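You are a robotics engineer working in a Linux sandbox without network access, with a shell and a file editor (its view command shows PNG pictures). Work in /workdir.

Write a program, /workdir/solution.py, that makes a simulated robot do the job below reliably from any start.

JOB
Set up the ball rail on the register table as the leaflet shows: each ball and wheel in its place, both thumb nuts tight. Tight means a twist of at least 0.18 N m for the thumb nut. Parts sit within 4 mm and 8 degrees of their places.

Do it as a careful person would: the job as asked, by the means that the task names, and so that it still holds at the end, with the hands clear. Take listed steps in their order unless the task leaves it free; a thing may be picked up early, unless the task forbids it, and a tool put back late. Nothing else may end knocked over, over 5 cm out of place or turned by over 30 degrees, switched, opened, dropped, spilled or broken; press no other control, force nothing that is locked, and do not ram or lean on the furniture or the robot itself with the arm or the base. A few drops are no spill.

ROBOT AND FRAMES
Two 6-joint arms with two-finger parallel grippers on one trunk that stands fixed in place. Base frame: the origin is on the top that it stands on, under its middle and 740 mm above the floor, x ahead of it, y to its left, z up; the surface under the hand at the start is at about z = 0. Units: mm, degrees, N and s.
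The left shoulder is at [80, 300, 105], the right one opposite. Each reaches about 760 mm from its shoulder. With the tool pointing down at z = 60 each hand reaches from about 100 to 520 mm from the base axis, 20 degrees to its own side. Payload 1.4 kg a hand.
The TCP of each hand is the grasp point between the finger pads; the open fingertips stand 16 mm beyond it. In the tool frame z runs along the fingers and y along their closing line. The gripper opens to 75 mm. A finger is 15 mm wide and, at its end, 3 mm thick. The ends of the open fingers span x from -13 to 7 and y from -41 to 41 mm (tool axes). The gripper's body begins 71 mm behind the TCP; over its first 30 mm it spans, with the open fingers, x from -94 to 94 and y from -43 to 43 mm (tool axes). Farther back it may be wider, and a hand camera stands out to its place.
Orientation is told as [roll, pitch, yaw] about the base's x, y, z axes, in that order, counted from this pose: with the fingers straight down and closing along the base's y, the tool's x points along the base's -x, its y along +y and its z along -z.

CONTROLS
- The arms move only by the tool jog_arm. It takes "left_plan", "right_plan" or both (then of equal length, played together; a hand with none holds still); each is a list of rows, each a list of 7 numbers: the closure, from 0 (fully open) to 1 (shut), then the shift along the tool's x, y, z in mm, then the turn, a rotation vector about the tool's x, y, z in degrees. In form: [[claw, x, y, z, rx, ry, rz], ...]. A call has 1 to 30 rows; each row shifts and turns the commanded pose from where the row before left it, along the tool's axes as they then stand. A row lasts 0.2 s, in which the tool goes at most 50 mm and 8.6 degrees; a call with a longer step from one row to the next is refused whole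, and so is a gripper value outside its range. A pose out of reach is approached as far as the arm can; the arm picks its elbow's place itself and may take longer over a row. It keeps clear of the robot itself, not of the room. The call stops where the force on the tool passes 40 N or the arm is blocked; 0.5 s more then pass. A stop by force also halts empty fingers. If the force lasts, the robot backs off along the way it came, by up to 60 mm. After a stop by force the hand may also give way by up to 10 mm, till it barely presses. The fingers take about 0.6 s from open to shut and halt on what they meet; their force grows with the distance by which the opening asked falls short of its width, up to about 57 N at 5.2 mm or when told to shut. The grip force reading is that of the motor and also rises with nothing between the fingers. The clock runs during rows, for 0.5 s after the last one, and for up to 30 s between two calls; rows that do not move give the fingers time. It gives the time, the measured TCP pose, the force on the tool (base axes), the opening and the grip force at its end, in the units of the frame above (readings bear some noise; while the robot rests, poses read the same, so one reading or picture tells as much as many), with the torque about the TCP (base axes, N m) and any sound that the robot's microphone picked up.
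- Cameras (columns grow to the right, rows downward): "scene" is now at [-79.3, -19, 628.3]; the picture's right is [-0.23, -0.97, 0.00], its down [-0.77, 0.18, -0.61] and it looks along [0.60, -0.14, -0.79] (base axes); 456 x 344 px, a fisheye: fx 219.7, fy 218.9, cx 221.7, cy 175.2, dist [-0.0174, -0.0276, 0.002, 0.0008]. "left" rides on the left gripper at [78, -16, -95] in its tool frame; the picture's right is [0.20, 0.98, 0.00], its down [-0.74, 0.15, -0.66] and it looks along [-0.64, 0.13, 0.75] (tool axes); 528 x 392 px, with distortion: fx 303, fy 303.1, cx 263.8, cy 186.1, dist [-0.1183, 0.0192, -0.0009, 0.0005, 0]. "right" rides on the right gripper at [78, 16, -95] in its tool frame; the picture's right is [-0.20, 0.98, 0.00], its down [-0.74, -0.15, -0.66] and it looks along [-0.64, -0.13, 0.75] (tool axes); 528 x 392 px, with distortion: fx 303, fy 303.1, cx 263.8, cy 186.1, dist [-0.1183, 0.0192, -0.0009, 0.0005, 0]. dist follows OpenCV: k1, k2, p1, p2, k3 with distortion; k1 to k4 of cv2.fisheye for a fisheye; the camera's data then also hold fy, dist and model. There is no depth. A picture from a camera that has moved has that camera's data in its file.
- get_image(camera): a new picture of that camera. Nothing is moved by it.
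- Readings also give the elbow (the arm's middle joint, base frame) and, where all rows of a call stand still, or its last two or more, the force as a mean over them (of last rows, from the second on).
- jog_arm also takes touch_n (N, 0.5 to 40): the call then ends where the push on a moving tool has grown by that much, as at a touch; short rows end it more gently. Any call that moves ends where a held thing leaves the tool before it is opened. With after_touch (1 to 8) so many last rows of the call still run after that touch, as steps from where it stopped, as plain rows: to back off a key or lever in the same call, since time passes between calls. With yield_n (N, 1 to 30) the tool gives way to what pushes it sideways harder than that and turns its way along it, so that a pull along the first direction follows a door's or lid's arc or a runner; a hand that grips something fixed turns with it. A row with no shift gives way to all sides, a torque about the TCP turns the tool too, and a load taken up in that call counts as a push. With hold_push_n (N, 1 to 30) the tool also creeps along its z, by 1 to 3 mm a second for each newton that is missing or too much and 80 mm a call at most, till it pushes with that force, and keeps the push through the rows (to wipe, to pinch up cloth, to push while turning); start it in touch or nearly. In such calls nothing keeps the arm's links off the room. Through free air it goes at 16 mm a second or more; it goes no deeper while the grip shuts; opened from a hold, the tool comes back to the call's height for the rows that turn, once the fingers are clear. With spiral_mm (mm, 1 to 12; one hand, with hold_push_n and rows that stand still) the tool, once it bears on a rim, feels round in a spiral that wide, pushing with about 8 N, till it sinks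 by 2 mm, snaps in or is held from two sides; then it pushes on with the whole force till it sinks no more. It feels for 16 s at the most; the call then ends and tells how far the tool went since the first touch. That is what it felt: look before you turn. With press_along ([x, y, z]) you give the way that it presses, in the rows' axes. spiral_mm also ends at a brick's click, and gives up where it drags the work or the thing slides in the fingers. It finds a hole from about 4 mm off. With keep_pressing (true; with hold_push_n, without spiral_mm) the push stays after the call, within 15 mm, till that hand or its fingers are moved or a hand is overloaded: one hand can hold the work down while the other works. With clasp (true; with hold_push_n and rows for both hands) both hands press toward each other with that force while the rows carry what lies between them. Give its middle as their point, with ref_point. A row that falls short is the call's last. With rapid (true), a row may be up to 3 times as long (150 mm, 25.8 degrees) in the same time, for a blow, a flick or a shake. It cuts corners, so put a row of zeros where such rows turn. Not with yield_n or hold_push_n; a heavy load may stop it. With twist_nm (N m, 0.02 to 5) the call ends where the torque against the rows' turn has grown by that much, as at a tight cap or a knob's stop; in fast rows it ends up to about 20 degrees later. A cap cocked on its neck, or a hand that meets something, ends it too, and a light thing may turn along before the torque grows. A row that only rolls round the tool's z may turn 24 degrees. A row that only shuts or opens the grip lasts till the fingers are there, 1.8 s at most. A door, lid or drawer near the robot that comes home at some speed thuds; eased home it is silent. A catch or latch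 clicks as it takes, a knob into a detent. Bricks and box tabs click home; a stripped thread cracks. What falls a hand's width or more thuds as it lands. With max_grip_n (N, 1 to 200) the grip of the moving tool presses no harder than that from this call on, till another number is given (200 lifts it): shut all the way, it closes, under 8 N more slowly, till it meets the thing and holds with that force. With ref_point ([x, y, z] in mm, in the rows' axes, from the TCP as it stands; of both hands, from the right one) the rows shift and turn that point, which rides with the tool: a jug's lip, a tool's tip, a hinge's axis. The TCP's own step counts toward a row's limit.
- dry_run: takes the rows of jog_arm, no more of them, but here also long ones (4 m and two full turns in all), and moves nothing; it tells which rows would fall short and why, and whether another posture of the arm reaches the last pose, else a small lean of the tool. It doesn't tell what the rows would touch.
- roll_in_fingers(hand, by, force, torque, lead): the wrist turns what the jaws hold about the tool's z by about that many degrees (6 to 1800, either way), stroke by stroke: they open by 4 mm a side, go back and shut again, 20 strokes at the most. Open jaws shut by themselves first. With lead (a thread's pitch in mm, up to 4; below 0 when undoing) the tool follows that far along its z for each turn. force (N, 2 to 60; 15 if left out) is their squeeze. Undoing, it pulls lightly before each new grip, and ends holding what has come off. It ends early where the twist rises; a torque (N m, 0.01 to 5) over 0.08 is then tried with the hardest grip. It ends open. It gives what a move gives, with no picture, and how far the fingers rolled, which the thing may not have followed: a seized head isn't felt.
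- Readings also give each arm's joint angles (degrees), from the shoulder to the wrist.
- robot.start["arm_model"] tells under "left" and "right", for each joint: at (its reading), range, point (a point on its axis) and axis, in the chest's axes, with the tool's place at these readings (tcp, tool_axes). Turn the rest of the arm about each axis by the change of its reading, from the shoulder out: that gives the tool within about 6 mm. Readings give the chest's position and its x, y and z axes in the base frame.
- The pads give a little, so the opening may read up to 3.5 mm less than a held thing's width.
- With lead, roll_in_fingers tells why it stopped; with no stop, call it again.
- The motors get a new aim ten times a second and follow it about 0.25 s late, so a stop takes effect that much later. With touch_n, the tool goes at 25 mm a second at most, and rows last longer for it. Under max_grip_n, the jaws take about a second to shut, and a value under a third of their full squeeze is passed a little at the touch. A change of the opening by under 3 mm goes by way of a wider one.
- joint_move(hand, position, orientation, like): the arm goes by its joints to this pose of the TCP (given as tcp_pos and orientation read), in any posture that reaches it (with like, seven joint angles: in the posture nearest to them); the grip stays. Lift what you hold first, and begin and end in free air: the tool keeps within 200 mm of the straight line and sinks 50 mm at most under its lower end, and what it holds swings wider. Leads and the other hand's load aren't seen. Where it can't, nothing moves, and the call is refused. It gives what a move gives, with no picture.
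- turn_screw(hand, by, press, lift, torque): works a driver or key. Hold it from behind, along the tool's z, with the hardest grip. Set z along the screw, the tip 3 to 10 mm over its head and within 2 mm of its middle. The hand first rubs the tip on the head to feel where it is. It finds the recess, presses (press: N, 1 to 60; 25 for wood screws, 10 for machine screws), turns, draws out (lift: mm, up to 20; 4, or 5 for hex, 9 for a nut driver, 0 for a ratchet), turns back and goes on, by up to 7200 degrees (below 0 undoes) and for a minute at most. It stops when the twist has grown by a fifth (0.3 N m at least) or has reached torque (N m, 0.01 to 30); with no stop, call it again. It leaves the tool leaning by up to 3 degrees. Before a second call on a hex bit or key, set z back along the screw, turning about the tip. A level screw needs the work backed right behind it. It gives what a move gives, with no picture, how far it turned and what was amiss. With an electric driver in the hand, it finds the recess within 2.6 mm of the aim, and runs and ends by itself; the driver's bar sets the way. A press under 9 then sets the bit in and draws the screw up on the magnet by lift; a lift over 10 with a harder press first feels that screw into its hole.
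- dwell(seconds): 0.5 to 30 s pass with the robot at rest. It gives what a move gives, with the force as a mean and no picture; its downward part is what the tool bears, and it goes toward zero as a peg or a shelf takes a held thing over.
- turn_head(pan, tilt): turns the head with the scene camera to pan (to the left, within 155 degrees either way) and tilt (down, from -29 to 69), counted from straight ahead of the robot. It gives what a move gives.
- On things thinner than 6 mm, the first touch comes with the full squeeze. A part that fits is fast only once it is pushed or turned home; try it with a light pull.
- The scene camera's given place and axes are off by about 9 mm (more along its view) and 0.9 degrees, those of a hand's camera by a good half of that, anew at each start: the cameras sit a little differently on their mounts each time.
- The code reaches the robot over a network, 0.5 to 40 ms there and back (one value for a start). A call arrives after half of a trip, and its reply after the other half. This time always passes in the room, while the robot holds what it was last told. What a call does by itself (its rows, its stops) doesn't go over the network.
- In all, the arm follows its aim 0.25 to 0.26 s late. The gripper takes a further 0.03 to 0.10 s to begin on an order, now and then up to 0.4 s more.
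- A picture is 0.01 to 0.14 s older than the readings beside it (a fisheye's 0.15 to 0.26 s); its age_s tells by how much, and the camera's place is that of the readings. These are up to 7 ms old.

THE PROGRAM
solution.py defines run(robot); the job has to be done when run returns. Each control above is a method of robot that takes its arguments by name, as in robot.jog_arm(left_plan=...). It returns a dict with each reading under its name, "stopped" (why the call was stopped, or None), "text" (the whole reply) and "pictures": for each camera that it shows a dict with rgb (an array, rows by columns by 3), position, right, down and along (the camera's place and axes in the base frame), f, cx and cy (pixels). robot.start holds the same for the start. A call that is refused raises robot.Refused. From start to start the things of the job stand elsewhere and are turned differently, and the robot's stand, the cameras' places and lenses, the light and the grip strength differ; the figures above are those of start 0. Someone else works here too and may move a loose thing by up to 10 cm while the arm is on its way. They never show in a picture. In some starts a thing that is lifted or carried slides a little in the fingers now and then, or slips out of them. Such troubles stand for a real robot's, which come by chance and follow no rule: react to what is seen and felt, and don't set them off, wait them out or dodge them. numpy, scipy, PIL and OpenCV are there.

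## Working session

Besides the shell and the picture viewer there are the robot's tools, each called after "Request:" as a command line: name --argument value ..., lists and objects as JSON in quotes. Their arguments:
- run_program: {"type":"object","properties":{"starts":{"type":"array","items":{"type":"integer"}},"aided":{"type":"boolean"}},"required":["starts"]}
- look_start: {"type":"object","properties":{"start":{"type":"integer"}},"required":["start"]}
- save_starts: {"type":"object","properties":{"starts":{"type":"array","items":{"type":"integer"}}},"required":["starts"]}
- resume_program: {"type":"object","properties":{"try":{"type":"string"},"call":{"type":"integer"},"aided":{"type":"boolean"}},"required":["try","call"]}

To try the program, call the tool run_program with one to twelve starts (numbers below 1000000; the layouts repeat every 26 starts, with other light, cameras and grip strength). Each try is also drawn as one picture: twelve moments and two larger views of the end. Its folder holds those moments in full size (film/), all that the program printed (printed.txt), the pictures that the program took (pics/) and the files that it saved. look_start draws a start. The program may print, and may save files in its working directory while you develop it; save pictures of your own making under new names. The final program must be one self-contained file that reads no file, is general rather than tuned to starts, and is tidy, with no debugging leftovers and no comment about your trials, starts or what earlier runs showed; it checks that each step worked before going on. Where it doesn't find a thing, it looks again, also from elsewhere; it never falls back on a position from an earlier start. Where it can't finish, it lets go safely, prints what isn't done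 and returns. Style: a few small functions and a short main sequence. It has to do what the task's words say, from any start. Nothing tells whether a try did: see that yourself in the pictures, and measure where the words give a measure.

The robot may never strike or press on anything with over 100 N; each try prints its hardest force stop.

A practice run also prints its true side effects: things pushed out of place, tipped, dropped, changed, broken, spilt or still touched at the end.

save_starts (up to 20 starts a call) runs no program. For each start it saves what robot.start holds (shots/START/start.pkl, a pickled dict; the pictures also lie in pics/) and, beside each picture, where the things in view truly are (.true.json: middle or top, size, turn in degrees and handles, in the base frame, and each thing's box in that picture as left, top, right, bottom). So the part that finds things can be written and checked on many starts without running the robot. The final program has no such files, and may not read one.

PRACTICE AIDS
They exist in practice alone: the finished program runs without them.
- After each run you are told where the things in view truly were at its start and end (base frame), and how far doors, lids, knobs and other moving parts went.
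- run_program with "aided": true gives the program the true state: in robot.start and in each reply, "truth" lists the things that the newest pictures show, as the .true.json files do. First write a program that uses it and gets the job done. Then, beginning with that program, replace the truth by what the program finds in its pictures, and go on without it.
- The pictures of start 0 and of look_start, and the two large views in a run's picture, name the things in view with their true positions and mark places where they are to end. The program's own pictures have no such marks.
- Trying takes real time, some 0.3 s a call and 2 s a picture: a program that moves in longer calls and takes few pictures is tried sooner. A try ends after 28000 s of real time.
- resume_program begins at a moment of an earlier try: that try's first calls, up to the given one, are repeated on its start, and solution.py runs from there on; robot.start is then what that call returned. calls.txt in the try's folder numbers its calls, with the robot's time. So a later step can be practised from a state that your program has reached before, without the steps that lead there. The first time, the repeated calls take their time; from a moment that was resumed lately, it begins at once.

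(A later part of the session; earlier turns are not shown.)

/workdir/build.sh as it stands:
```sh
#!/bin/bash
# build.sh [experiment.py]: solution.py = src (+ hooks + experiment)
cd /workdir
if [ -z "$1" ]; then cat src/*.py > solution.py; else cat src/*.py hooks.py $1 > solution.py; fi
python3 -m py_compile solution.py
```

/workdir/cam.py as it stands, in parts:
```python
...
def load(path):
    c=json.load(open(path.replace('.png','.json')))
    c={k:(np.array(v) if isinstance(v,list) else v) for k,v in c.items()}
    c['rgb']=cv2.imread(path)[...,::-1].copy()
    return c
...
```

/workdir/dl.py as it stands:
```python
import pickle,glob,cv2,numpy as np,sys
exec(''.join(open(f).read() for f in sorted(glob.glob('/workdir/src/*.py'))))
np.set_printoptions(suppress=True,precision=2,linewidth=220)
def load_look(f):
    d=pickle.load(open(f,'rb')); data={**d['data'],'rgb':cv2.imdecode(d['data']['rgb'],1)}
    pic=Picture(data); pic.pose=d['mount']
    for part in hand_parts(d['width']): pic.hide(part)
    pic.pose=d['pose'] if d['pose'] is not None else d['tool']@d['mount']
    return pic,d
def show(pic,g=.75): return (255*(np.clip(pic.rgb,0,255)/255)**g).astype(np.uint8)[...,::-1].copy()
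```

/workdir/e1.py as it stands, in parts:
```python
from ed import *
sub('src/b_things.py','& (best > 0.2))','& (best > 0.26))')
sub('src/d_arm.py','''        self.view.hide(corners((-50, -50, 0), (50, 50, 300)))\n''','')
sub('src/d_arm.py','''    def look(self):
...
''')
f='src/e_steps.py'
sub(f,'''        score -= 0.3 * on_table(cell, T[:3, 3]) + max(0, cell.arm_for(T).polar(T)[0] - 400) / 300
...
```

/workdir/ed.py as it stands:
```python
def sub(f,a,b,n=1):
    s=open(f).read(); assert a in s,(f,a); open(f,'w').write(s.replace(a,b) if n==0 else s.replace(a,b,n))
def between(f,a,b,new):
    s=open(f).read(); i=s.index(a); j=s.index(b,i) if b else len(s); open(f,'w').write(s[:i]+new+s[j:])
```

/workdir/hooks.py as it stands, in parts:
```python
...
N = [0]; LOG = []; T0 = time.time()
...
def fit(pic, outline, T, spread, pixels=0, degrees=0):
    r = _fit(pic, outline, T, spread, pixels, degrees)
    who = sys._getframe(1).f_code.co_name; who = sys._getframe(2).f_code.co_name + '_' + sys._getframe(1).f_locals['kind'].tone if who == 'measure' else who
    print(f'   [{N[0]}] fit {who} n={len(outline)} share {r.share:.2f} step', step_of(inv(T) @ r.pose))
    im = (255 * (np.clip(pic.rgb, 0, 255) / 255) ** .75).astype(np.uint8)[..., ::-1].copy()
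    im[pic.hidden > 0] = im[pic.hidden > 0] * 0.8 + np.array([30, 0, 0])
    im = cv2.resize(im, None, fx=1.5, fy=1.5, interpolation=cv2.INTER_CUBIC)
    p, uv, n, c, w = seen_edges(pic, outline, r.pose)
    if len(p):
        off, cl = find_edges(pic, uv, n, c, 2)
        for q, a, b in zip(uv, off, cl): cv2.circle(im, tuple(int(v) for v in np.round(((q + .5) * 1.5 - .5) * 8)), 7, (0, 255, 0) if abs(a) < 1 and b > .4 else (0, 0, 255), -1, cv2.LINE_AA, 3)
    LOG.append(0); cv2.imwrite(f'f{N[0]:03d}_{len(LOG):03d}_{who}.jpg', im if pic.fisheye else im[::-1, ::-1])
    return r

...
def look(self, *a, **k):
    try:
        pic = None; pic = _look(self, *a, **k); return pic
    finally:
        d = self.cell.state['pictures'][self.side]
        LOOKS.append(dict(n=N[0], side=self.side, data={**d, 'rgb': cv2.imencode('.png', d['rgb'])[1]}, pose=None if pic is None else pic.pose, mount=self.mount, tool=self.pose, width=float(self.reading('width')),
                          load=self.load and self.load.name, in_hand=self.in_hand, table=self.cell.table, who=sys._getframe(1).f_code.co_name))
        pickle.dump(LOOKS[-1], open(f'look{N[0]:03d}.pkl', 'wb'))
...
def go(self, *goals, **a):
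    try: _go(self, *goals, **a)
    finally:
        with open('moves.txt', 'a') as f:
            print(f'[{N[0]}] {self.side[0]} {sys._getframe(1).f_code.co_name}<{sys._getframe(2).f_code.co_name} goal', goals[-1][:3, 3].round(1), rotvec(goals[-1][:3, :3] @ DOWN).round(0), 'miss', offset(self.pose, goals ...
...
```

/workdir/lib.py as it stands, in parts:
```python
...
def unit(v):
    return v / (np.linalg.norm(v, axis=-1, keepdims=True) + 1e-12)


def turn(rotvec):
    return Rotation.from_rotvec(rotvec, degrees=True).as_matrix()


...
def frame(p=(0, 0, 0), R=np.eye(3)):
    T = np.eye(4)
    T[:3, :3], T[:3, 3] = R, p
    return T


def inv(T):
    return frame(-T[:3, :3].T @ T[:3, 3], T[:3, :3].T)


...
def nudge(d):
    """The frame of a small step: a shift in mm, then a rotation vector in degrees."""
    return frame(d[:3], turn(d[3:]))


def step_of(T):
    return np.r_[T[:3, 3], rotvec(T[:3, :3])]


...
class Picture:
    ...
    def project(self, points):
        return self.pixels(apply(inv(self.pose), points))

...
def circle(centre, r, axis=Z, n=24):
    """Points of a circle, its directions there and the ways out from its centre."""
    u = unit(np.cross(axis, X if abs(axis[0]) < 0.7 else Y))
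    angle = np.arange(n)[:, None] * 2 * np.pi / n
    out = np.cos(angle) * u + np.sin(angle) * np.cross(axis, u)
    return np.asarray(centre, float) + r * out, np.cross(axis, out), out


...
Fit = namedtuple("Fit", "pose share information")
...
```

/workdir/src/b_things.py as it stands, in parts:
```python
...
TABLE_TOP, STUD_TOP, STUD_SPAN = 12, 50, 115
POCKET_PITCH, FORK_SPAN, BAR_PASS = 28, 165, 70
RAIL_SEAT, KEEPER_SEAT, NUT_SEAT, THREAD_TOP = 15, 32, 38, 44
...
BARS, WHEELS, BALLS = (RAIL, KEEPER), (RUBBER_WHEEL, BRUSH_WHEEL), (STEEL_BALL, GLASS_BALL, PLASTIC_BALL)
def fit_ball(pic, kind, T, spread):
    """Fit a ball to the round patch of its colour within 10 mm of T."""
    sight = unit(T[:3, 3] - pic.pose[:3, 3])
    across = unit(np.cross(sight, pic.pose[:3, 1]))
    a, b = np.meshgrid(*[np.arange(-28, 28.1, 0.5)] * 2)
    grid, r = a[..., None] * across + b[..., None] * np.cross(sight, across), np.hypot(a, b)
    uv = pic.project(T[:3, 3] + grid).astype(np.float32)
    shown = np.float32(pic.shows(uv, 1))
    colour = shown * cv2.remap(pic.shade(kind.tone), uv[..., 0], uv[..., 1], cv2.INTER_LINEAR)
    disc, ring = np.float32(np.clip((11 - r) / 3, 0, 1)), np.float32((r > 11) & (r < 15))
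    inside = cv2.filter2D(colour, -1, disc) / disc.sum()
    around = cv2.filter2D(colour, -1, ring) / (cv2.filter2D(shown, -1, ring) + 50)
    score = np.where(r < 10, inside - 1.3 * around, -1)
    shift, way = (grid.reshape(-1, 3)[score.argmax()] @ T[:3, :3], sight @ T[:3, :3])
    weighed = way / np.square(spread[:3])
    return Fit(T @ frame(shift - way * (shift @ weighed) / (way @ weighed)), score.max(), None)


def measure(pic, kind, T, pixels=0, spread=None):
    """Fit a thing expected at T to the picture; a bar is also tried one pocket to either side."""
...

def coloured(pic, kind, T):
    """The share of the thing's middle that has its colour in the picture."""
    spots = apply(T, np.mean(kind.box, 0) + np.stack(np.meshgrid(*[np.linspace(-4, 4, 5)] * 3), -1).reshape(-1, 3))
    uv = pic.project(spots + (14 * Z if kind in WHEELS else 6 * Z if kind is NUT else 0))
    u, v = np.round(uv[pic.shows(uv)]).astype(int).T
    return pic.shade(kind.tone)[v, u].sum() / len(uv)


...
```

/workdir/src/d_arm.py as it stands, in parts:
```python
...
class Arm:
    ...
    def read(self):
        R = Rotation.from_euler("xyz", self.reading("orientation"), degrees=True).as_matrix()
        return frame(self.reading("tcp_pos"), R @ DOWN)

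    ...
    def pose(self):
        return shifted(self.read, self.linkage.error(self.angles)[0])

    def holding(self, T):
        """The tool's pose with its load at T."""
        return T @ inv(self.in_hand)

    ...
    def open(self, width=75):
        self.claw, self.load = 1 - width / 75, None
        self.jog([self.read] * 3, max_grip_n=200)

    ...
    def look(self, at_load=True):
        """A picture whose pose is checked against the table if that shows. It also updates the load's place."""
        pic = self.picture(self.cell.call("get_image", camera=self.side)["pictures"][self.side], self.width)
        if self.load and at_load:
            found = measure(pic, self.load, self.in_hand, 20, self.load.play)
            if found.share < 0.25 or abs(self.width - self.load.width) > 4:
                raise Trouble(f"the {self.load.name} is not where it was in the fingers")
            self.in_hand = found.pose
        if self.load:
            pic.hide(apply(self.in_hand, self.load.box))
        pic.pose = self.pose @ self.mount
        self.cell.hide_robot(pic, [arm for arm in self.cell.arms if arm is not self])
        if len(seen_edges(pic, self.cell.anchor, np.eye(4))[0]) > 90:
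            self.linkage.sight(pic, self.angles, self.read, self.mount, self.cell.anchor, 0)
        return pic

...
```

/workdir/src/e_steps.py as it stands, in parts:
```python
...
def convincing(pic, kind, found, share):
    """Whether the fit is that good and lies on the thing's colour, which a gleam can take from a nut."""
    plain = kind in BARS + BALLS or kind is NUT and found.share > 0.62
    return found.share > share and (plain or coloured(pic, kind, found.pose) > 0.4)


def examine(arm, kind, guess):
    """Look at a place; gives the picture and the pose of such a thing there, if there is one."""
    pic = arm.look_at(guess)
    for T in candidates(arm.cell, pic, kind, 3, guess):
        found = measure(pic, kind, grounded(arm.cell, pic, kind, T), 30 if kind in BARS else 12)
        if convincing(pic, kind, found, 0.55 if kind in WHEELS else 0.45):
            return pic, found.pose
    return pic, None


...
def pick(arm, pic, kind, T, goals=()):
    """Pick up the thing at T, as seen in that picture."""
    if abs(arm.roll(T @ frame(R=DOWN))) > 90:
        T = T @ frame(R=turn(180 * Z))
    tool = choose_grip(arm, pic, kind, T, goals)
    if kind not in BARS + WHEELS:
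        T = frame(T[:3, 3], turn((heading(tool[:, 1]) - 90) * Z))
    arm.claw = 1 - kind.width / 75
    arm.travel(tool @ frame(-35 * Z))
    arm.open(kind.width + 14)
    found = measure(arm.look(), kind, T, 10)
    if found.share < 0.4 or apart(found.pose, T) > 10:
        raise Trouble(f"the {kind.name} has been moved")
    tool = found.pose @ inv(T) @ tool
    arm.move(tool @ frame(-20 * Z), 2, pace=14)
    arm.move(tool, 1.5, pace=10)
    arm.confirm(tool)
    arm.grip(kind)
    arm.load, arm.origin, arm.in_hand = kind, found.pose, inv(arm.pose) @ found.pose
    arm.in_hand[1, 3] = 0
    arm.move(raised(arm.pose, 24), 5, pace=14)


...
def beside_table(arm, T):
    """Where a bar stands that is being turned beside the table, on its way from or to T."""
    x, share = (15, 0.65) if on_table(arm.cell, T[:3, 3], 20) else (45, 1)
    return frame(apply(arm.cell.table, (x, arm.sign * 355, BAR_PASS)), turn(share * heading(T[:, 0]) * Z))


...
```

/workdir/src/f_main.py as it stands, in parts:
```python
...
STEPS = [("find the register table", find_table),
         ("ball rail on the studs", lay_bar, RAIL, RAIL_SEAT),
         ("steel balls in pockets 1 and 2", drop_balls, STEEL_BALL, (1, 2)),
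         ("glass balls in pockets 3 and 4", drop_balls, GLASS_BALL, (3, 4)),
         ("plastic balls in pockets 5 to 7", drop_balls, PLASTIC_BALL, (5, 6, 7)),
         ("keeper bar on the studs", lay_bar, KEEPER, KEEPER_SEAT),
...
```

```bash
cd /workdir && python3 - <<'E'
from ed import *
f='src/b_things.py'
sub(f,'''    score = np.where(r < 10, inside - 1.3 * around, -1)
    shift, way = (grid.reshape(-1, 3)[score.argmax()] @ T[:3, :3], sight @ T[:3, :3])
    weighed = way / np.square(spread[:3])
    return Fit(T @ frame(shift - way * (shift @ weighed) / (way @ weighed)), score.max(), None)''','''    score = np.where(r < 10, inside - 1.3 * around, -1)
    best = np.argmax(score - 0.025 * (r / max(spread)) ** 2)
    shift, way = grid.reshape(-1, 3)[best] @ T[:3, :3], sight @ T[:3, :3]
    weighed = way / np.square(spread[:3])
    return Fit(T @ frame(shift - way * (shift @ weighed) / (way @ weighed)), score.flat[best], None)''')
sub(f,'''def coloured(pic, kind, T):''','''def measure_held(pic, kind, T):
    """Fit a thing that was at T in the tool's frame; it may have slid and turned between the pads."""
    if kind in BALLS:
        return fit_ball(pic, kind, T, kind.play)
    pads = frame(kind.hold[1] * Z)
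    tilts = (0,) if kind in WHEELS else (0, -6, 6, -12, 12)
    fits = [fit(pic, kind.outline, pads @ frame(R=turn(tilt * Y)) @ inv(pads) @ T, kind.play, 24, 3 * (kind in BARS)) for tilt in tilts]
    return fits[np.argmax([found.share - abs(tilt) / 150 for found, tilt in zip(fits, tilts)])]


def coloured(pic, kind, T):''')
sub('src/d_arm.py','measure(pic, self.load, self.in_hand, 20, self.load.play)','measure_held(pic, self.load, self.in_hand)')
E
cat > t9.py <<'E'
exec(open('dl.py').read())
from multiprocessing import Pool
cv2.setNumThreads(1)
K={k.name:k for k in list(globals().values()) if isinstance(k,Kind)}
def job(f):
    pic,d=load_look(f)
    if not d['load'] or d['pose'] is None: return
    kind=K[d['load']]; pic.pose=d['mount']; T=d['in_hand']; rng=np.random.default_rng(int(f[-7:-4]))
    if kind not in WANT or (kind in WHEELS and d['who']=='lower'): return
    pads=frame(kind.hold[1]*Z); out=[]
    for i in range(4):
        dd=np.zeros(6) if i==0 else np.array([rng.uniform(-6,6),0,rng.uniform(-7,7),0,rng.uniform(-12,12)*(kind not in WHEELS+BALLS),0])
        r=measure_held(pic,kind,pads@nudge(dd)@inv(pads)@T); e=step_of(inv(pads)@r.pose@inv(T)@pads)
        out.append(f'{r.share:.2f} ({dd[0]:.0f},{dd[2]:.0f},{dd[4]:.0f})->({e[0]:.1f},{e[2]:.1f},{e[4]:.1f})')
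    return f'{f[5:]} {kind.name[:6]} {d["who"][:5]} '+' | '.join(out)
WANT=eval(sys.argv[1])
with Pool(2) as p:
    for r in p.imap(job,sorted(glob.glob(sys.argv[2]))):
        if r: print(r)
E
nproc; time python3 t9.py "BARS+(NUT,)" 'runs/02[46]_start[31]*/look*.pkl'
```

```text
2
024_start11/look036.pkl ball r carry 0.66 (0,0,0)->(-0.0,-0.0,0.0) | 0.66 (-4,-1,9)->(0.0,-0.0,0.0) | 0.66 (-1,3,0)->(0.0,0.0,-0.0) | 0.66 (0,5,-6)->(-0.0,0.0,-0.0)
024_start11/look041.pkl ball r lower 0.73 (0,0,0)->(0.0,-0.0,-0.0) | 0.73 (5,4,-9)->(0.0,0.0,-0.0) | 0.73 (4,5,-4)->(0.0,0.0,-0.0) | 0.73 (0,1,-4)->(0.0,-0.0,-0.0)
024_start11/look210.pkl keeper carry 0.92 (0,0,0)->(0.0,0.0,-0.0) | 0.92 (3,3,-2)->(-0.0,0.0,-0.0) | 0.92 (1,-7,2)->(0.0,-0.0,0.0) | 0.92 (-1,-1,7)->(0.0,-0.0,0.0)
024_start11/look215.pkl keeper lower 0.95 (0,0,0)->(0.0,-0.0,0.0) | 0.95 (5,-6,12)->(0.0,-0.1,0.0) | 0.95 (4,0,-10)->(0.0,-0.0,0.0) | 0.95 (-1,1,9)->(0.0,0.0,-0.0)
024_start11/look239.pkl thumb  lower 0.63 (0,0,0)->(0.1,-0.2,-0.1) | 0.62 (-6,-4,5)->(0.5,-0.6,-0.6) | 0.58 (-1,5,-6)->(-0.8,1.2,0.3) | 0.56 (-2,-6,11)->(1.1,-1.6,-1.0)
024_start11/look245.pkl thumb  lower 0.63 (0,0,0)->(0.1,-0.1,-0.0) | 0.62 (-1,-0,-9)->(0.2,-0.2,-0.9) | 0.63 (-5,-0,-0)->(-0.1,0.2,-0.1) | 0.61 (4,-3,-6)->(0.8,-1.2,-0.3)
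024_start11/look329.pkl thumb  set_d 0.65 (0,0,0)->(0.3,-0.5,-0.2) | 0.64 (-3,-3,-7)->(0.6,-0.9,-0.7) | 0.65 (6,-1,5)->(0.6,-0.9,-0.4) | 0.56 (5,6,-6)->(-0.4,0.7,0.4)
024_start11/look349.pkl thumb  lower 0.60 (0,0,0)->(0.0,-0.0,-0.0) | 0.59 (-2,1,7)->(-0.3,0.4,0.3) | 0.58 (-3,2,-2)->(-0.5,0.7,-0.3) | 0.58 (5,5,-9)->(-0.1,0.3,-0.7)
024_start3/look034.pkl ball r carry 0.62 (0,0,0)->(0.5,-4.0,-11.5) | 0.63 (-6,5,-6)->(0.4,-3.9,-11.5) | 0.41 (2,-0,7)->(-0.2,-2.1,-7.8) | 0.62 (5,6,1)->(0.4,-4.0,-11.5)
024_start3/look039.pkl ball r lower 0.67 (0,0,0)->(0.0,-0.0,-0.0) | 0.67 (0,1,-9)->(0.0,-0.0,-0.0) | 0.67 (-2,1,7)->(0.0,-0.0,-0.0) | 0.67 (-4,-4,11)->(0.0,-0.0,0.0)
024_start3/look046.pkl ball r lower 0.66 (0,0,0)->(0.0,-0.0,0.0) | 0.66 (5,-6,-5)->(0.1,-0.1,0.0) | 0.65 (1,6,-10)->(0.0,0.0,-0.0) | 0.66 (2,4,0)->(0.0,-0.0,0.0)
024_start3/look228.pkl keeper carry 0.78 (0,0,0)->(-0.0,0.0,-0.0) | 0.78 (2,-1,0)->(0.0,0.0,-0.0) | 0.79 (-3,3,-4)->(-0.0,0.1,-0.1) | 0.79 (-1,6,-9)->(-0.1,0.2,-0.1)
024_start3/look233.pkl keeper lower 0.93 (0,0,0)->(-0.0,0.0,-0.0) | 0.93 (-5,1,-9)->(-0.0,0.0,-0.0) | 0.93 (-1,-5,6)->(0.0,-0.0,0.0) | 0.93 (-6,-2,-7)->(-0.0,0.0,-0.0)
024_start3/look253.pkl thumb  lower 0.54 (0,0,0)->(0.1,-0.1,0.0) | 0.49 (-3,2,-10)->(-0.5,0.6,0.9) | 0.37 (2,-7,5)->(1.8,-2.6,-0.5) | 0.52 (2,-3,-7)->(0.6,-0.8,-0.5)
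024_start3/look260.pkl thumb  lower 0.54 (0,0,0)->(0.0,-0.0,0.0) | 0.54 (5,3,5)->(-0.1,0.2,0.0) | 0.53 (-5,0,-10)->(-0.4,0.5,0.4) | 0.54 (0,1,-11)->(-0.1,0.2,0.3)
024_start3/look346.pkl thumb  set_d 0.58 (0,0,0)->(0.0,-0.1,-0.0) | 0.56 (-3,2,-10)->(-0.2,0.4,-0.9) | 0.55 (-5,-3,-3)->(0.3,-0.4,-0.7) | 0.46 (2,6,7)->(-1.3,2.2,0.9)
024_start3/look539.pkl thumb  lower 0.62 (0,0,0)->(0.1,-0.1,-0.1) | 0.61 (-6,-1,5)->(0.1,-0.1,-0.3) | 0.40 (-3,7,0)->(-3.1,4.5,1.6) | 0.49 (6,-5,10)->(1.5,-2.0,-0.9)
026_start14/look034.pkl ball r carry 0.64 (0,0,0)->(-0.0,0.0,-0.0) | 0.64 (-6,5,-6)->(-0.1,0.1,-0.0) | 0.64 (2,-0,7)->(-0.0,0.0,-0.0) | 0.64 (5,6,1)->(-0.0,0.0,-0.0)
026_start14/look037.pkl ball r lower 0.67 (0,0,0)->(0.0,-0.0,0.0) | 0.66 (2,2,-10)->(0.0,0.0,-0.0) | 0.66 (2,-3,-1)->(0.0,-0.0,0.0) | 0.66 (6,-6,-8)->(0.1,-0.1,0.0)
026_start14/look044.pkl ball r lower 0.68 (0,0,0)->(-0.0,0.0,-0.0) | 0.68 (-5,-3,-2)->(-0.0,0.0,-0.0) | 0.68 (6,-5,9)->(0.0,-0.0,0.0) | 0.69 (-4,-2,4)->(0.0,-0.0,0.0)
026_start14/look251.pkl keeper carry 0.91 (0,0,0)->(-0.0,-0.0,0.0) | 0.92 (1,5,-7)->(-0.0,0.0,-0.0) | 0.92 (-2,1,-6)->(0.0,-0.0,-0.0) | 0.91 (-4,-5,-1)->(0.0,-0.0,0.0)
026_start14/look255.pkl keeper lower 0.96 (0,0,0)->(-0.0,0.0,0.0) | 0.96 (4,-0,7)->(0.0,-0.0,0.0) | 0.96 (1,1,4)->(0.0,-0.0,0.0) | 0.96 (-4,6,-7)->(-0.0,0.0,-0.0)
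026_start14/look278.pkl thumb  lower 0.61 (0,0,0)->(0.2,-0.2,-0.0) | 0.59 (2,-5,-5)->(0.9,-1.1,-0.2) | 0.61 (1,-3,12)->(0.6,-0.7,-0.3) | 0.54 (3,6,10)->(-0.9,1.2,-0.1)
026_start14/look360.pkl thumb  set_d 0.60 (0,0,0)->(0.1,-0.1,-0.1) | 0.46 (5,5,10)->(-3.0,1.7,10.0) | 0.60 (2,-1,-6)->(2.4,-1.8,-5.6) | 0.58 (-1,-2,3)->(-0.1,-0.1,0.8)
026_start14/look382.pkl thumb  lower 0.56 (0,0,0)->(0.2,-0.2,-0.0) | 0.56 (-3,0,8)->(-0.0,0.0,0.3) | 0.53 (4,0,-11)->(2.5,-2.0,-5.3) | 0.29 (-4,6,-9)->(-2.8,6.7,-8.0)
026_start19/look034.pkl ball r carry 0.64 (0,0,0)->(-0.0,0.0,-0.0) | 0.64 (-6,5,-6)->(-0.0,0.1,-0.0) | 0.64 (2,-0,7)->(-0.0,0.0,-0.0) | 0.64 (5,6,1)->(-0.0,0.0,-0.0)
026_start19/look039.pkl ball r lower 0.63 (0,0,0)->(0.0,-0.0,-0.0) | 0.63 (0,1,-9)->(-0.0,0.0,0.0) | 0.60 (-2,1,7)->(-0.2,0.0,0.1) | 0.63 (-4,-4,11)->(0.0,-0.0,0.0)
026_start19/look210.pkl keeper carry 0.91 (0,0,0)->(-0.0,0.0,-0.0) | 0.91 (3,3,-2)->(-0.0,0.0,-0.0) | 0.91 (1,-7,2)->(0.0,-0.0,0.0) | 0.91 (-1,-1,7)->(0.0,-0.0,0.0)
026_start19/look213.pkl keeper lower 0.94 (0,0,0)->(0.0,-0.0,0.0) | 0.94 (2,3,-2)->(-0.0,0.0,-0.0) | 0.94 (-1,-1,8)->(0.0,-0.0,0.0) | 0.94 (4,-6,-6)->(0.0,-0.1,0.0)
026_start19/look236.pkl thumb  lower 0.56 (0,0,0)->(0.1,-0.2,0.0) | 0.54 (4,-3,10)->(0.8,-1.0,-0.7) | 0.55 (3,-1,2)->(0.4,-0.6,0.5) | 0.55 (-5,1,-7)->(-0.4,0.6,-0.2)
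026_start19/look323.pkl thumb  lower 0.55 (0,0,0)->(-0.0,0.0,0.0) | 0.50 (-3,5,11)->(-1.0,1.5,0.3) | 0.49 (3,-5,5)->(3.2,-3.0,-6.0) | 0.34 (1,6,-9)->(-1.8,3.0,-8.7)
026_start37/look034.pkl ball r carry 0.53 (0,0,0)->(-0.0,0.0,-0.0) | 0.53 (-6,5,-6)->(-0.1,0.1,-0.1) | 0.53 (2,-0,7)->(-0.0,0.0,-0.0) | 0.53 (5,6,1)->(-0.0,0.1,-0.0)
026_start37/look039.pkl ball r lower 0.55 (0,0,0)->(0.0,-0.0,-0.0) | 0.55 (0,1,-9)->(-0.0,0.1,-0.0) | 0.55 (-2,1,7)->(-0.0,0.0,-0.0) | 0.55 (-4,-4,11)->(-0.0,-0.0,0.0)
026_start37/look221.pkl keeper carry 0.90 (0,0,0)->(0.0,0.0,0.0) | 0.90 (-1,-3,10)->(0.0,0.0,0.0) | 0.90 (2,-3,9)->(0.0,0.0,0.0) | 0.90 (-2,-4,-10)->(0.0,-0.0,0.0)
026_start37/look224.pkl keeper lower 0.95 (0,0,0)->(-0.0,0.0,-0.0) | 0.95 (0,-3,3)->(0.0,-0.0,0.0) | 0.95 (-5,4,3)->(-0.0,0.0,-0.0) | 0.95 (-3,6,-4)->(-0.0,0.0,-0.0)
026_start37/look246.pkl thumb  lower 0.65 (0,0,0)->(-0.0,0.1,0.2) | 0.64 (-3,-3,7)->(0.3,-0.5,0.2) | 0.65 (3,4,-7)->(-0.5,0.8,0.3) | 0.63 (4,7,-9)->(-0.8,1.3,-0.1)
026_start37/look278.pkl thumb  lower 0.57 (0,0,0)->(0.0,-0.1,-0.0) | 0.46 (2,-5,-5)->(3.2,-3.3,-5.6) | 0.58 (1,-3,12)->(0.7,-0.9,-0.1) | 0.43 (3,6,10)->(-1.5,2.1,-0.1)
real	0m34.561s
user	1m5.130s
sys	0m2.609s
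```

```bash
cd /workdir && sed -i 's/else (0, -6, 6, -12, 12)$/else range(-18, 19, 6)/' src/b_things.py && grep -n "tilts =" src/b_things.py && cat > t10.py <<'E'
exec(open('dl.py').read())
K={k.name:k for k in list(globals().values()) if isinstance(k,Kind)}
ims=[]
for f in sorted(glob.glob('runs/02[346]*/look*.pkl')):
    d=pickle.load(open(f,'rb'))
    if d['load'] not in('steel ball',) or d['pose'] is None: continue
    pic,d=load_look(f); kind=K[d['load']]; pic.pose=d['mount']; T=d['in_hand'].copy(); old=T[:3,3].copy(); T[:3,3]=(0,0,11)
    r=measure_held(pic,kind,T)
    T2=T.copy(); T2[:3,3]=(0,0,5); r2=measure_held(pic,kind,T2)
    print(f[5:],d['side'][0],'old',old,'new',r.pose[:3,3],round(float(r.share),2),'from z=5',r2.pose[:3,3],round(float(r2.share),2))
    uv=pic.project(np.array([0,0,11.])).astype(int); im=cv2.resize(show(pic),None,fx=2,fy=2,interpolation=cv2.INTER_CUBIC)
    for q in pic.project(circle(r.pose[:3,3],11,unit(r.pose[:3,3]-pic.pose[:3,3]))[0]): cv2.circle(im,tuple(int(v) for v in (q+.5)*2),1,(0,255,255),-1)
    ims.append(im[2*uv[1]-110:2*uv[1]+110,2*uv[0]-110:2*uv[0]+110][::-1,::-1])
while len(ims)%6: ims.append(0*ims[0])
cv2.imwrite('v/a.png',np.vstack([np.hstack(ims[i:i+6]) for i in range(0,len(ims),6)]))
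E
python3 t10.py
```

```text
165:    tilts = (0,) if kind in WHEELS else range(-18, 19, 6)
023_start0/look056.pkl l old [ 1.15 -0.22 11.27] new [ 0.73 -0.14 11.68] 0.43 from z=5 [ 3.19 -0.63  8.14] 0.43
023_start0/look082.pkl r old [ 0.43  0.54 12.67] new [ 0.32  0.54 12.81] 0.5 from z=5 [2.68 0.98 9.32] 0.48
023_start2/look062.pkl l old [ 0.21 -0.08 10.04] new [-0.38  0.08 10.68] 0.44 from z=5 [ 2.2  -0.46  6.99] 0.44
023_start2/look087.pkl r old [-1.92  0.81 12.42] new [-1.65  0.65 12.19] 0.42 from z=5 [0.46 1.09 8.21] 0.41
024_start11/look062.pkl l old [ 1.01 -0.15 11.25] new [ 0.37 -0.07 11.34] 0.46 from z=5 [ 2.87 -0.57  7.76] 0.46
024_start11/look085.pkl r old [ 8.17 -0.03 12.7 ] new [-0.58  0.93 12.46] 0.39 from z=5 [2.31 0.99 7.57] 0.42
024_start3/look067.pkl l old [-0.18 -0.22 10.94] new [ 0.  0. 11.] 0.46 from z=5 [ 2.19 -0.42  7.02] 0.46
024_start3/look096.pkl r old [ 5.97  0.8  14.31] new [ 0.13  0.56 12.28] 0.44 from z=5 [2.3  1.02 8.27] 0.41
024_start5/look058.pkl l old [ 0.13  0.13 10.39] new [ 0.  0. 11.] 0.46 from z=5 [ 2.21 -0.46  6.99] 0.46
024_start5/look091.pkl r old [ 0.19  0.35 13.08] new [ 1.23  0.25 11.82] 0.44 from z=5 [2.68 1.09 7.86] 0.42
024_start7/look059.pkl l old [ 0.47 -0.23 11.1 ] new [ 0.39 -0.08 11.31] 0.46 from z=5 [ 3.04 -0.59  7.53] 0.45
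024_start7/look080.pkl r old [ 7.95  0.02 12.73] new [-0.8   0.91 11.87] 0.43 from z=5 [2.57 1.06 7.19] 0.46
026_start14/look073.pkl l old [0.2  0.3  9.74] new [-0.37  0.08 10.67] 0.47 from z=5 [ 2.5  -0.54  7.4 ] 0.48
026_start14/look130.pkl r old [ 0.5   0.32 11.33] new [ 0.39  0.08 11.3 ] 0.51 from z=5 [3.07 0.62 7.49] 0.5
026_start19/look061.pkl l old [ 0.3  -0.08 10.37] new [ 0.  0. 11.] 0.46 from z=5 [ 2.2  -0.45  7.01] 0.46
026_start19/look084.pkl r old [ 1.17  0.31 10.67] new [ 0.4   0.08 11.29] 0.46 from z=5 [2.16 0.95 7.75] 0.45
026_start37/look058.pkl l old [ 1.22 -0.16 11.21] new [ 0.75 -0.16 11.64] 0.46 from z=5 [ 3.31 -0.7   7.98] 0.46
026_start37/look079.pkl r old [-1.35  0.46 10.93] new [-1.02  0.3  11.39] 0.44 from z=5 [1.49 0.85 7.73] 0.43
```

View /workdir/v/a.png

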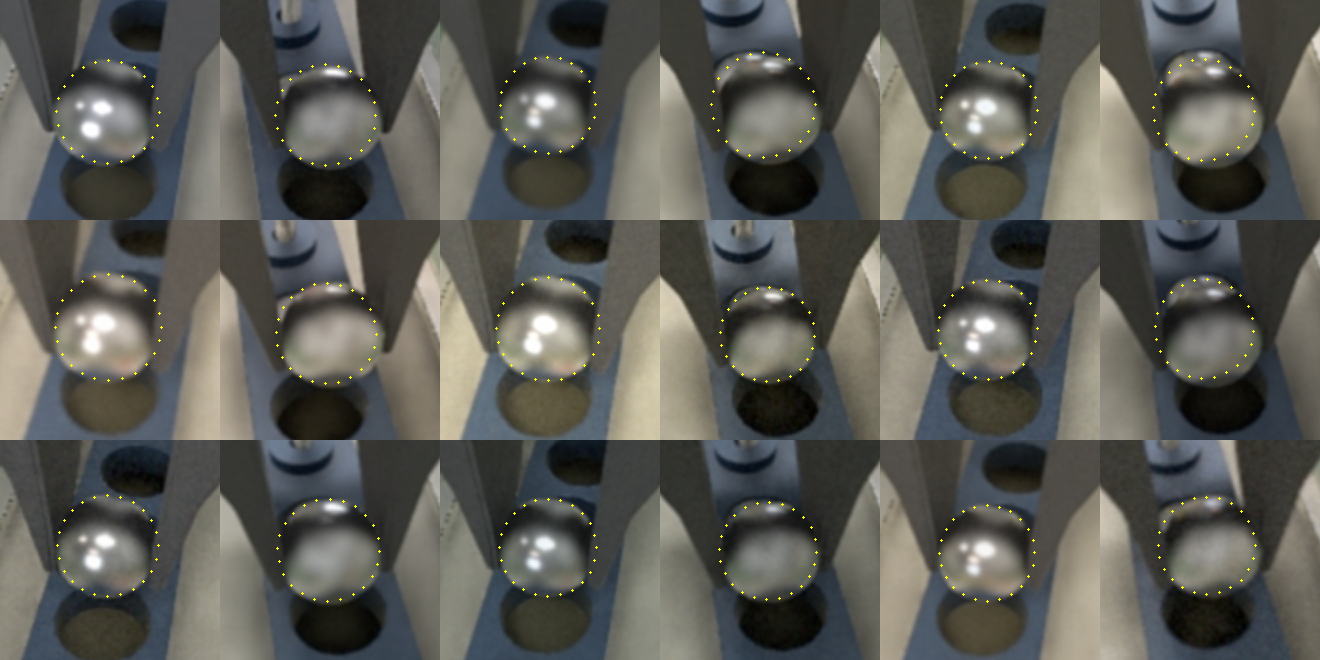

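```bash
cd /workdir && python3 - <<'E'
from ed import *
f='src/e_steps.py'
sub(f,'''        arm.look()
        arm.go(*map(arm.holding, (beside_table(arm, start), beside_table(arm, end), end)))''','''        for T in (beside_table(arm, start), beside_table(arm, end), end):
            arm.look()
            arm.go(arm.holding(T))''')
sub(f,'convincing(pic, kind, found, 0.55 if kind in WHEELS else 0.45)','convincing(pic, kind, found, 0.5)')
sub(f,'''    if kind in BALLS:
        return found.share > 0.35 and miss < 7
    return convincing(pic, kind, found, 0.4) and miss < 3.5''','''    return convincing(pic, kind, found, 0.4) and miss < (7 if kind in BARS + BALLS else 3.5)''')
sub('src/b_things.py','= 28, 165, 70','= 28, 165, 80')
sub('hooks.py',"who = sys._getframe(2).f_code.co_name + '_' + sys._getframe(1).f_locals['kind'].tone if who == 'measure' else who","who = sys._getframe(2).f_code.co_name + '_' + sys._getframe(1).f_locals['kind'].tone if who == 'measure' else who\n    if who in ('<listcomp>', 'measure_held'): return r")
open('hooks.py','a').write('''
_held = measure_held
def measure_held(pic, kind, T):
    r = _held(pic, kind, T)
    if kind not in BALLS: report(pic, kind.outline, T, r, 'held_' + kind.tone)
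    return r
''')
s=open('hooks.py').read()
s=s.replace("""    print(f'   [{N[0]}] fit {who} n=""","""    return report(pic, outline, T, r, who)
def report(pic, outline, T, r, who):
    print(f'   [{N[0]}] fit {who} n=""")
open('hooks.py','w').write(s)
E
python3 --version; sed -n '/^_fit = fit/,/^    im = (255/p' hooks.py
cat > x5.py <<'E'
STEPS[:] = [s for s in STEPS if s[1] is not tighten_nut]
E
./build.sh x5.py
```

```text
Python 3.13.15
_fit = fit
def fit(pic, outline, T, spread, pixels=0, degrees=0):
    r = _fit(pic, outline, T, spread, pixels, degrees)
    who = sys._getframe(1).f_code.co_name; who = sys._getframe(2).f_code.co_name + '_' + sys._getframe(1).f_locals['kind'].tone if who == 'measure' else who
    if who in ('<listcomp>', 'measure_held'): return r
    return report(pic, outline, T, r, who)
def report(pic, outline, T, r, who):
    print(f'   [{N[0]}] fit {who} n={len(outline)} share {r.share:.2f} step', step_of(inv(T) @ r.pose))
    im = (255 * (np.clip(pic.rgb, 0, 255) / 255) ** .75).astype(np.uint8)[..., ::-1].copy()
```

Request:
run_program --starts '[15,63,4,6,8,9,10,12,13,16,17,18]'

```text
start 15: the program ran to its end; ended at 469 s after 367 calls; force stops 0; side effects: none; picture: runs/027_start15/film.png
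truly, at the start (base frame, mm): ball rail middle [314.0, -425.0, 13.0], turned 9.0 degrees; keeper bar middle [335.0, 190.0, 15.0], turned 0.0 degrees; rubber wheel middle [403.0, -291.0, 22.0], turned -90.0 degrees; brush wheel middle [403.0, -211.0, 22.0], turned -90.0 degrees; thumb nut middle [449.0, 1.0, 13.0], turned 175.0 degrees; thumb nut middle [439.0, 58.0, 13.0], turned 152.0 degrees; colour strip middle [270.0, 325.0, 14.0], turned 0.0 degrees; post nut middle [395.0, 435.0, 12.0], turned -180.0 degrees; colour strip middle [270.0, 400.0, 14.0], turned 0.0 degrees; post nut middle [395.0, 500.0, 12.0], turned -180.0 degrees; colour strip middle [270.0, 475.0, 14.0], turned 0.0 degrees; leaflet middle [600.0, -136.0, 133.0], turned -89.0 degrees; green ink can middle [635.0, 370.0, 46.0], turned -87.0 degrees; orange ink can middle [645.0, 235.0, 46.0], turned -80.0 degrees; front cover middle [270.0, 550.0, 14.0], turned 0.0 degrees; back cover middle [380.0, 700.0, 31.0], turned -90.0 degrees
truly, at the end (base frame, mm): ball rail middle [305.0, -89.0, 28.0], turned 90.0 degrees; keeper bar middle [305.0, -89.0, 35.0], turned -90.0 degrees; rubber wheel middle [305.0, 76.0, 34.0], turned -90.0 degrees; brush wheel middle [306.0, -255.0, 34.0], turned -90.0 degrees; thumb nut middle [305.0, -205.0, 57.0], turned 126.0 degrees; thumb nut middle [305.0, 25.0, 57.0], turned -164.0 degrees; colour strip middle [270.0, 400.0, 14.0], turned 0.0 degrees; colour strip middle [270.0, 325.0, 14.0], turned 0.0 degrees; colour strip middle [270.0, 475.0, 14.0], turned 0.0 degrees; post nut middle [395.0, 435.0, 12.0], turned -180.0 degrees; post nut middle [395.0, 500.0, 12.0], turned -180.0 degrees; front cover middle [270.0, 550.0, 14.0], turned 0.0 degrees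; green ink can middle [635.0, 370.0, 46.0], turned -87.0 degrees; back cover middle [380.0, 700.0, 31.0], turned -90.0 degrees; orange ink can middle [645.0, 235.0, 46.0], turned -80.0 degrees; leaflet middle [600.0, -136.0, 133.0], turned -89.0 degrees
296] lower [-0.29  0.03 -0.09 -0.11  0.12  0.3 ]
   [300] fit sight n=2160 share 0.63 step [ 0.36 -0.11  0.29 -0.   -0.05 -0.25]
   [300] fit in_place_black n=154 share 0.75 step [-0.61  0.14 -0.03  0.21 -0.16  0.  ]
   [300] in_place ('thumb nut', True)
#### checkpoint 8 call 300 t=388.7 real=635
   [303] fit sight n=2160 share 0.60 step [-0.63 -0.08 -0.05 -0.03  0.1  -0.09]
   [303] fit examine_black n=74 share 0.34 step [ 0.89 -1.4   0.04  0.19 -0.   -0.64]
   [303] fit examine_black n=74 share 0.40 step [-9.16 -0.06  0.15  0.2   0.   -1.68]
   [307] fit examine_black n=74 share 0.92 step [-0.49 -0.27 -0.06  0.55 -0.    0.47]
   [308] choose_grip ('right', 'rubber wheel', array([ 394.27, -284.49,   21.94]), 'lean 1 roll 88')
   [311] fit sight n=2160 share 0.54 step [-0.06  0.02 -0.23  0.03  0.07  0.03]
   [311] fit pick_black n=74 share 0.76 step [-0.64 -0.32  0.43  1.36 -0.    1.33]
   [317] fit held_black n=74 share 0.91 step [-0.5   0.01  1.08  0.06  0.   -0.04]
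   [317] fit sight n=2160 share 0.64 step [-0.74  0.98  0.74  0.13  0.05 -0.04]
   [322] fit sight n=2160 share 0.61 step [-0.18  0.36  1.13 -0.09  0.    0.11]
   [326] lower [-0.2  -0.28  1.36 -0.3  -0.01 -0.08]
   [330] fit sight n=2160 share 0.68 step [ 0.65  0.04 -0.09  0.04 -0.15 -0.2 ]
   [330] fit in_place_black n=74 share 0.64 step [ 0.69 -0.47  0.05 -0.21  0.    1.03]
   [330] in_place ('rubber wheel', True)
#### checkpoint 9 call 330 t=425.8 real=701
   [340] fit sight n=2160 share 0.60 step [-0.09  0.59  0.33  0.    0.04  0.14]
   [340] fit examine_orange n=74 share 0.85 step [ 0.48  2.04  0.45 -0.56  0.   -0.25]
   [341] choose_grip ('right', 'brush wheel', array([ 393.96, -205.52,   22.45]), 'lean 1 roll 74')
   [344] fit sight n=2160 share 0.58 step [ 0.27  1.1  -0.46  0.05  0.    0.05]
   [344] fit pick_orange n=74 share 0.84 step [-0.49 -0.68  0.28  1.68 -0.    1.56]
   [350] fit held_orange n=74 share 0.70 step [-1.34  0.05  0.49  0.01  0.    0.  ]
   [350] fit sight n=2160 share 0.67 step [ 0.52 -0.3  -0.13 -0.06 -0.12 -0.12]
   [354] fit sight n=2160 share 0.56 step [-0.26  0.34 -0.49 -0.02 -0.05  0.12]
   [360] lower [-0.25 -1.05  0.72 -0.19 -0.02 -0.1 ]
   [364] fit sight n=2160 share 0.62 step [ 0.13 -0.93  0.1  -0.05  0.03 -0.19]
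   [364] fit in_place_orange n=74 share 0.81 step [-0.52 -0.55  0.21  0.15 -0.   -0.09]
   [364] in_place ('brush wheel', True)
#### checkpoint 10 call 364 t=464.9 real=760
#### checkpoint 11 call 367 t=468.9 real=765
The ball rail is set up.

start 63: the program ran to its end; ended at 442 s after 350 calls; force stops 0; side effects: none; picture: runs/027_start63/film.png
truly, at the start (base frame, mm): ball rail middle [501.0, -330.0, 13.0], turned -8.0 degrees; keeper bar middle [335.0, 240.0, 15.0], turned 0.0 degrees; rubber wheel middle [403.0, -241.0, 22.0], turned -90.0 degrees; brush wheel middle [403.0, -161.0, 22.0], turned -90.0 degrees; thumb nut middle [443.0, 185.0, 13.0], turned 175.0 degrees; thumb nut middle [400.0, 80.0, 13.0], turned 173.0 degrees; colour strip middle [270.0, 375.0, 14.0], turned 0.0 degrees; post nut middle [395.0, 485.0, 12.0], turned -180.0 degrees; colour strip middle [270.0, 450.0, 14.0], turned 0.0 degrees; orange ink can middle [645.0, 285.0, 46.0], turned -80.0 degrees; leaflet middle [542.0, -62.0, 133.0], turned -91.0 degrees; post nut middle [395.0, 550.0, 12.0], turned -180.0 degrees; green ink can middle [635.0, 420.0, 46.0], turned -87.0 degrees; colour strip middle [270.0, 525.0, 14.0], turned 0.0 degrees; front cover middle [270.0, 600.0, 14.0], turned 0.0 degrees
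truly, at the end (base frame, mm): ball rail middle [305.0, -40.0, 28.0], turned 90.0 degrees; keeper bar middle [305.0, -39.0, 35.0], turned -90.0 degrees; steel ball middle [305.0, 16.0, 23.0], turned -96.0 degrees; steel ball middle [305.0, 44.0, 23.0], turned -126.0 degrees; glass ball middle [304.0, -12.0, 23.0], turned -134.0 degrees; glass ball middle [304.0, -39.0, 23.0], turned -93.0 degrees; plastic ball middle [304.0, -96.0, 23.0], turned -68.0 degrees; plastic ball middle [305.0, -68.0, 23.0], turned -121.0 degrees; plastic ball middle [304.0, -124.0, 23.0], turned -16.0 degrees; rubber wheel middle [305.0, 125.0, 34.0], turned -91.0 degrees; brush wheel middle [304.0, -206.0, 34.0], turned -90.0 degrees; thumb nut middle [305.0, 75.0, 57.0], turned 149.0 degrees; thumb nut middle [305.0, -155.0, 57.0], turned 145.0 degrees; colour strip middle [270.0, 375.0, 14.0], turned 0.0 degrees; colour strip middle [270.0, 450.0, 14.0], turned 0.0 degrees; colour strip middle [270.0, 525.0, 14.0], turned 0.0 degrees
e)
#### checkpoint 8 call 291 t=372.4 real=642
   [294] fit sight n=2160 share 0.58 step [-0.68 -0.09  0.05 -0.06  0.02 -0.11]
   [294] fit examine_black n=74 share 0.33 step [ 7.38  2.07 -0.11 -0.47  0.    0.98]
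   [294] fit examine_black n=74 share 0.44 step [-5.84 -2.84  0.01  0.12 -0.    0.38]
   [294] fit examine_black n=74 share 0.28 step [ 1.23 -3.95  0.02  0.12  0.    0.06]
   [298] fit sight n=2160 share 0.45 step [-0.32  1.05 -0.01 -0.01  0.01  0.36]
   [298] fit examine_black n=74 share 0.36 step [ 7.71 -1.75  0.11  0.34 -0.    1.59]
   [298] fit examine_black n=74 share 0.94 step [ 2.98 -8.17  0.08  0.04  0.    0.03]
   [299] choose_grip ('right', 'rubber wheel', array([ 394.17, -237.02,   22.08]), 'lean 0 roll 79')
   [302] fit sight n=2160 share 0.46 step [-0.05 -0.21  0.21 -0.   -0.13 -0.01]
   [302] fit pick_black n=74 share 0.72 step [-0.23 -1.    0.04  2.06 -0.    1.48]
   [308] fit held_black n=74 share 0.88 step [-0.74 -0.52  1.28  0.09 -0.    0.19]
   [308] fit sight n=2160 share 0.64 step [-1.6   2.53  0.05  0.2  -0.04 -0.2 ]
   [312] fit sight n=2160 share 0.50 step [-0.52  0.88 -0.13  0.12 -0.07 -0.08]
   [314] lower [-0.56  0.44  4.52 -0.52 -0.76  0.05]
   [319] fit sight n=2160 share 0.64 step [ 0.71  0.26 -0.27 -0.1  -0.17 -0.12]
   [319] fit in_place_black n=74 share 0.65 step [ 0.45 -0.53 -0.22 -0.06  0.    1.19]
   [319] in_place ('rubber wheel', True)
#### checkpoint 9 call 319 t=406.5 real=700
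   [321] fit sight n=2160 share 0.61 step [ 0.77 -0.11  0.8   0.03 -0.13  0.03]
   [321] fit examine_orange n=74 share 0.82 step [ 0.32  0.16  0.28  0.5  -0.   -0.08]
   [322] choose_grip ('right', 'brush wheel', array([ 393.84, -157.68,   22.28]), 'lean 1 roll 67')
   [325] fit sight n=2160 share 0.50 step [-0.03  1.6  -0.07  0.12  0.04  0.08]
   [325] fit pick_orange n=74 share 0.77 step [-0.11 -0.88 -0.04  0.91 -0.    1.42]
   [332] fit held_orange n=74 share 0.69 step [-0.41 -0.04  0.72  0.01  0.    0.03]
   [332] fit sight n=2160 share 0.62 step [ 0.23  0.7  -0.04 -0.03 -0.11  0.24]
   [338] fit sight n=2160 share 0.55 step [ 0.07  0.67  0.24 -0.09 -0.04  0.11]
   [342] lower [-0.1  -0.47  2.44  0.1   0.16 -0.26]
   [347] fit sight n=2160 share 0.50 step [ 0.14 -0.55  0.3  -0.02 -0.03 -0.16]
   [347] fit in_place_orange n=74 share 0.70 step [-0.99  2.03  0.65  0.53 -0.   -0.52]
   [347] in_place ('brush wheel', True)
#### checkpoint 10 call 347 t=437.2 real=753
#### checkpoint 11 call 350 t=441.5 real=757
The ball rail is set up.

start 4: the program ran to its end; ended at 442 s after 353 calls; force stops 0; side effects: none; picture: runs/027_start4/film.png
truly, at the start (base frame, mm): ball rail middle [296.0, -365.0, 13.0], turned 9.0 degrees; keeper bar middle [285.0, 240.0, 15.0], turned 0.0 degrees; steel ball middle [147.0, -186.0, 16.0], turned -90.0 degrees; steel ball middle [147.0, 125.0, 16.0], turned -90.0 degrees; glass ball middle [147.0, 167.0, 16.0], turned -90.0 degrees; glass ball middle [147.0, -270.0, 16.0], turned -90.0 degrees; plastic ball middle [147.0, -144.0, 16.0], turned -90.0 degrees; plastic ball middle [147.0, 83.0, 16.0], turned -90.0 degrees; plastic ball middle [147.0, -228.0, 16.0], turned -90.0 degrees; rubber wheel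 middle [353.0, -241.0, 22.0], turned -90.0 degrees; brush wheel middle [353.0, -161.0, 22.0], turned -90.0 degrees; thumb nut middle [331.0, 188.0, 13.0], turned -170.0 degrees; thumb nut middle [378.0, 40.0, 13.0], turned -154.0 degrees; orange ink can middle [595.0, 285.0, 46.0], turned -80.0 degrees; colour strip middle [220.0, 375.0, 14.0], turned 0.0 degrees; post nut middle [345.0, 485.0, 12.0], turned -180.0 degrees
truly, at the end (base frame, mm): ball rail middle [256.0, -39.0, 28.0], turned 90.0 degrees; keeper bar middle [255.0, -39.0, 35.0], turned -90.0 degrees; steel ball middle [255.0, 17.0, 23.0], turned -101.0 degrees; steel ball middle [256.0, 45.0, 23.0], turned -121.0 degrees; glass ball middle [255.0, -11.0, 23.0], turned -150.0 degrees; glass ball middle [256.0, -39.0, 23.0], turned 6.0 degrees; plastic ball middle [256.0, -95.0, 23.0], turned -83.0 degrees; plastic ball middle [256.0, -68.0, 23.0], turned -176.0 degrees; rubber wheel middle [256.0, 125.0, 34.0], turned -90.0 degrees; brush wheel middle [255.0, -205.0, 34.0], turned -90.0 degrees; thumb nut middle [255.0, 75.0, 57.0], turned 163.0 degrees; thumb nut middle [255.0, -155.0, 57.0], turned 173.0 degrees; colour strip middle [220.0, 375.0, 14.0], turned 0.0 degrees; colour strip middle [220.0, 450.0, 14.0], turned 0.0 degrees; post nut middle [345.0, 550.0, 12.0], turned -180.0 degrees; green ink can middle [585.0, 420.0, 46.0], turned -87.0 degrees
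  ]
   [290] fit held_black n=154 share 0.54 step [-0.42  0.16  0.89 -0.01  0.19 -0.  ]
   [290] fit sight n=2160 share 0.55 step [-0.59  0.89 -0.13 -0.02 -0.02 -0.03]
   [292] lower [-0.3   0.03 -0.3  -0.21 -0.15 -0.05]
   [296] fit sight n=2160 share 0.51 step [-0.07  0.15  0.03 -0.05 -0.04 -0.13]
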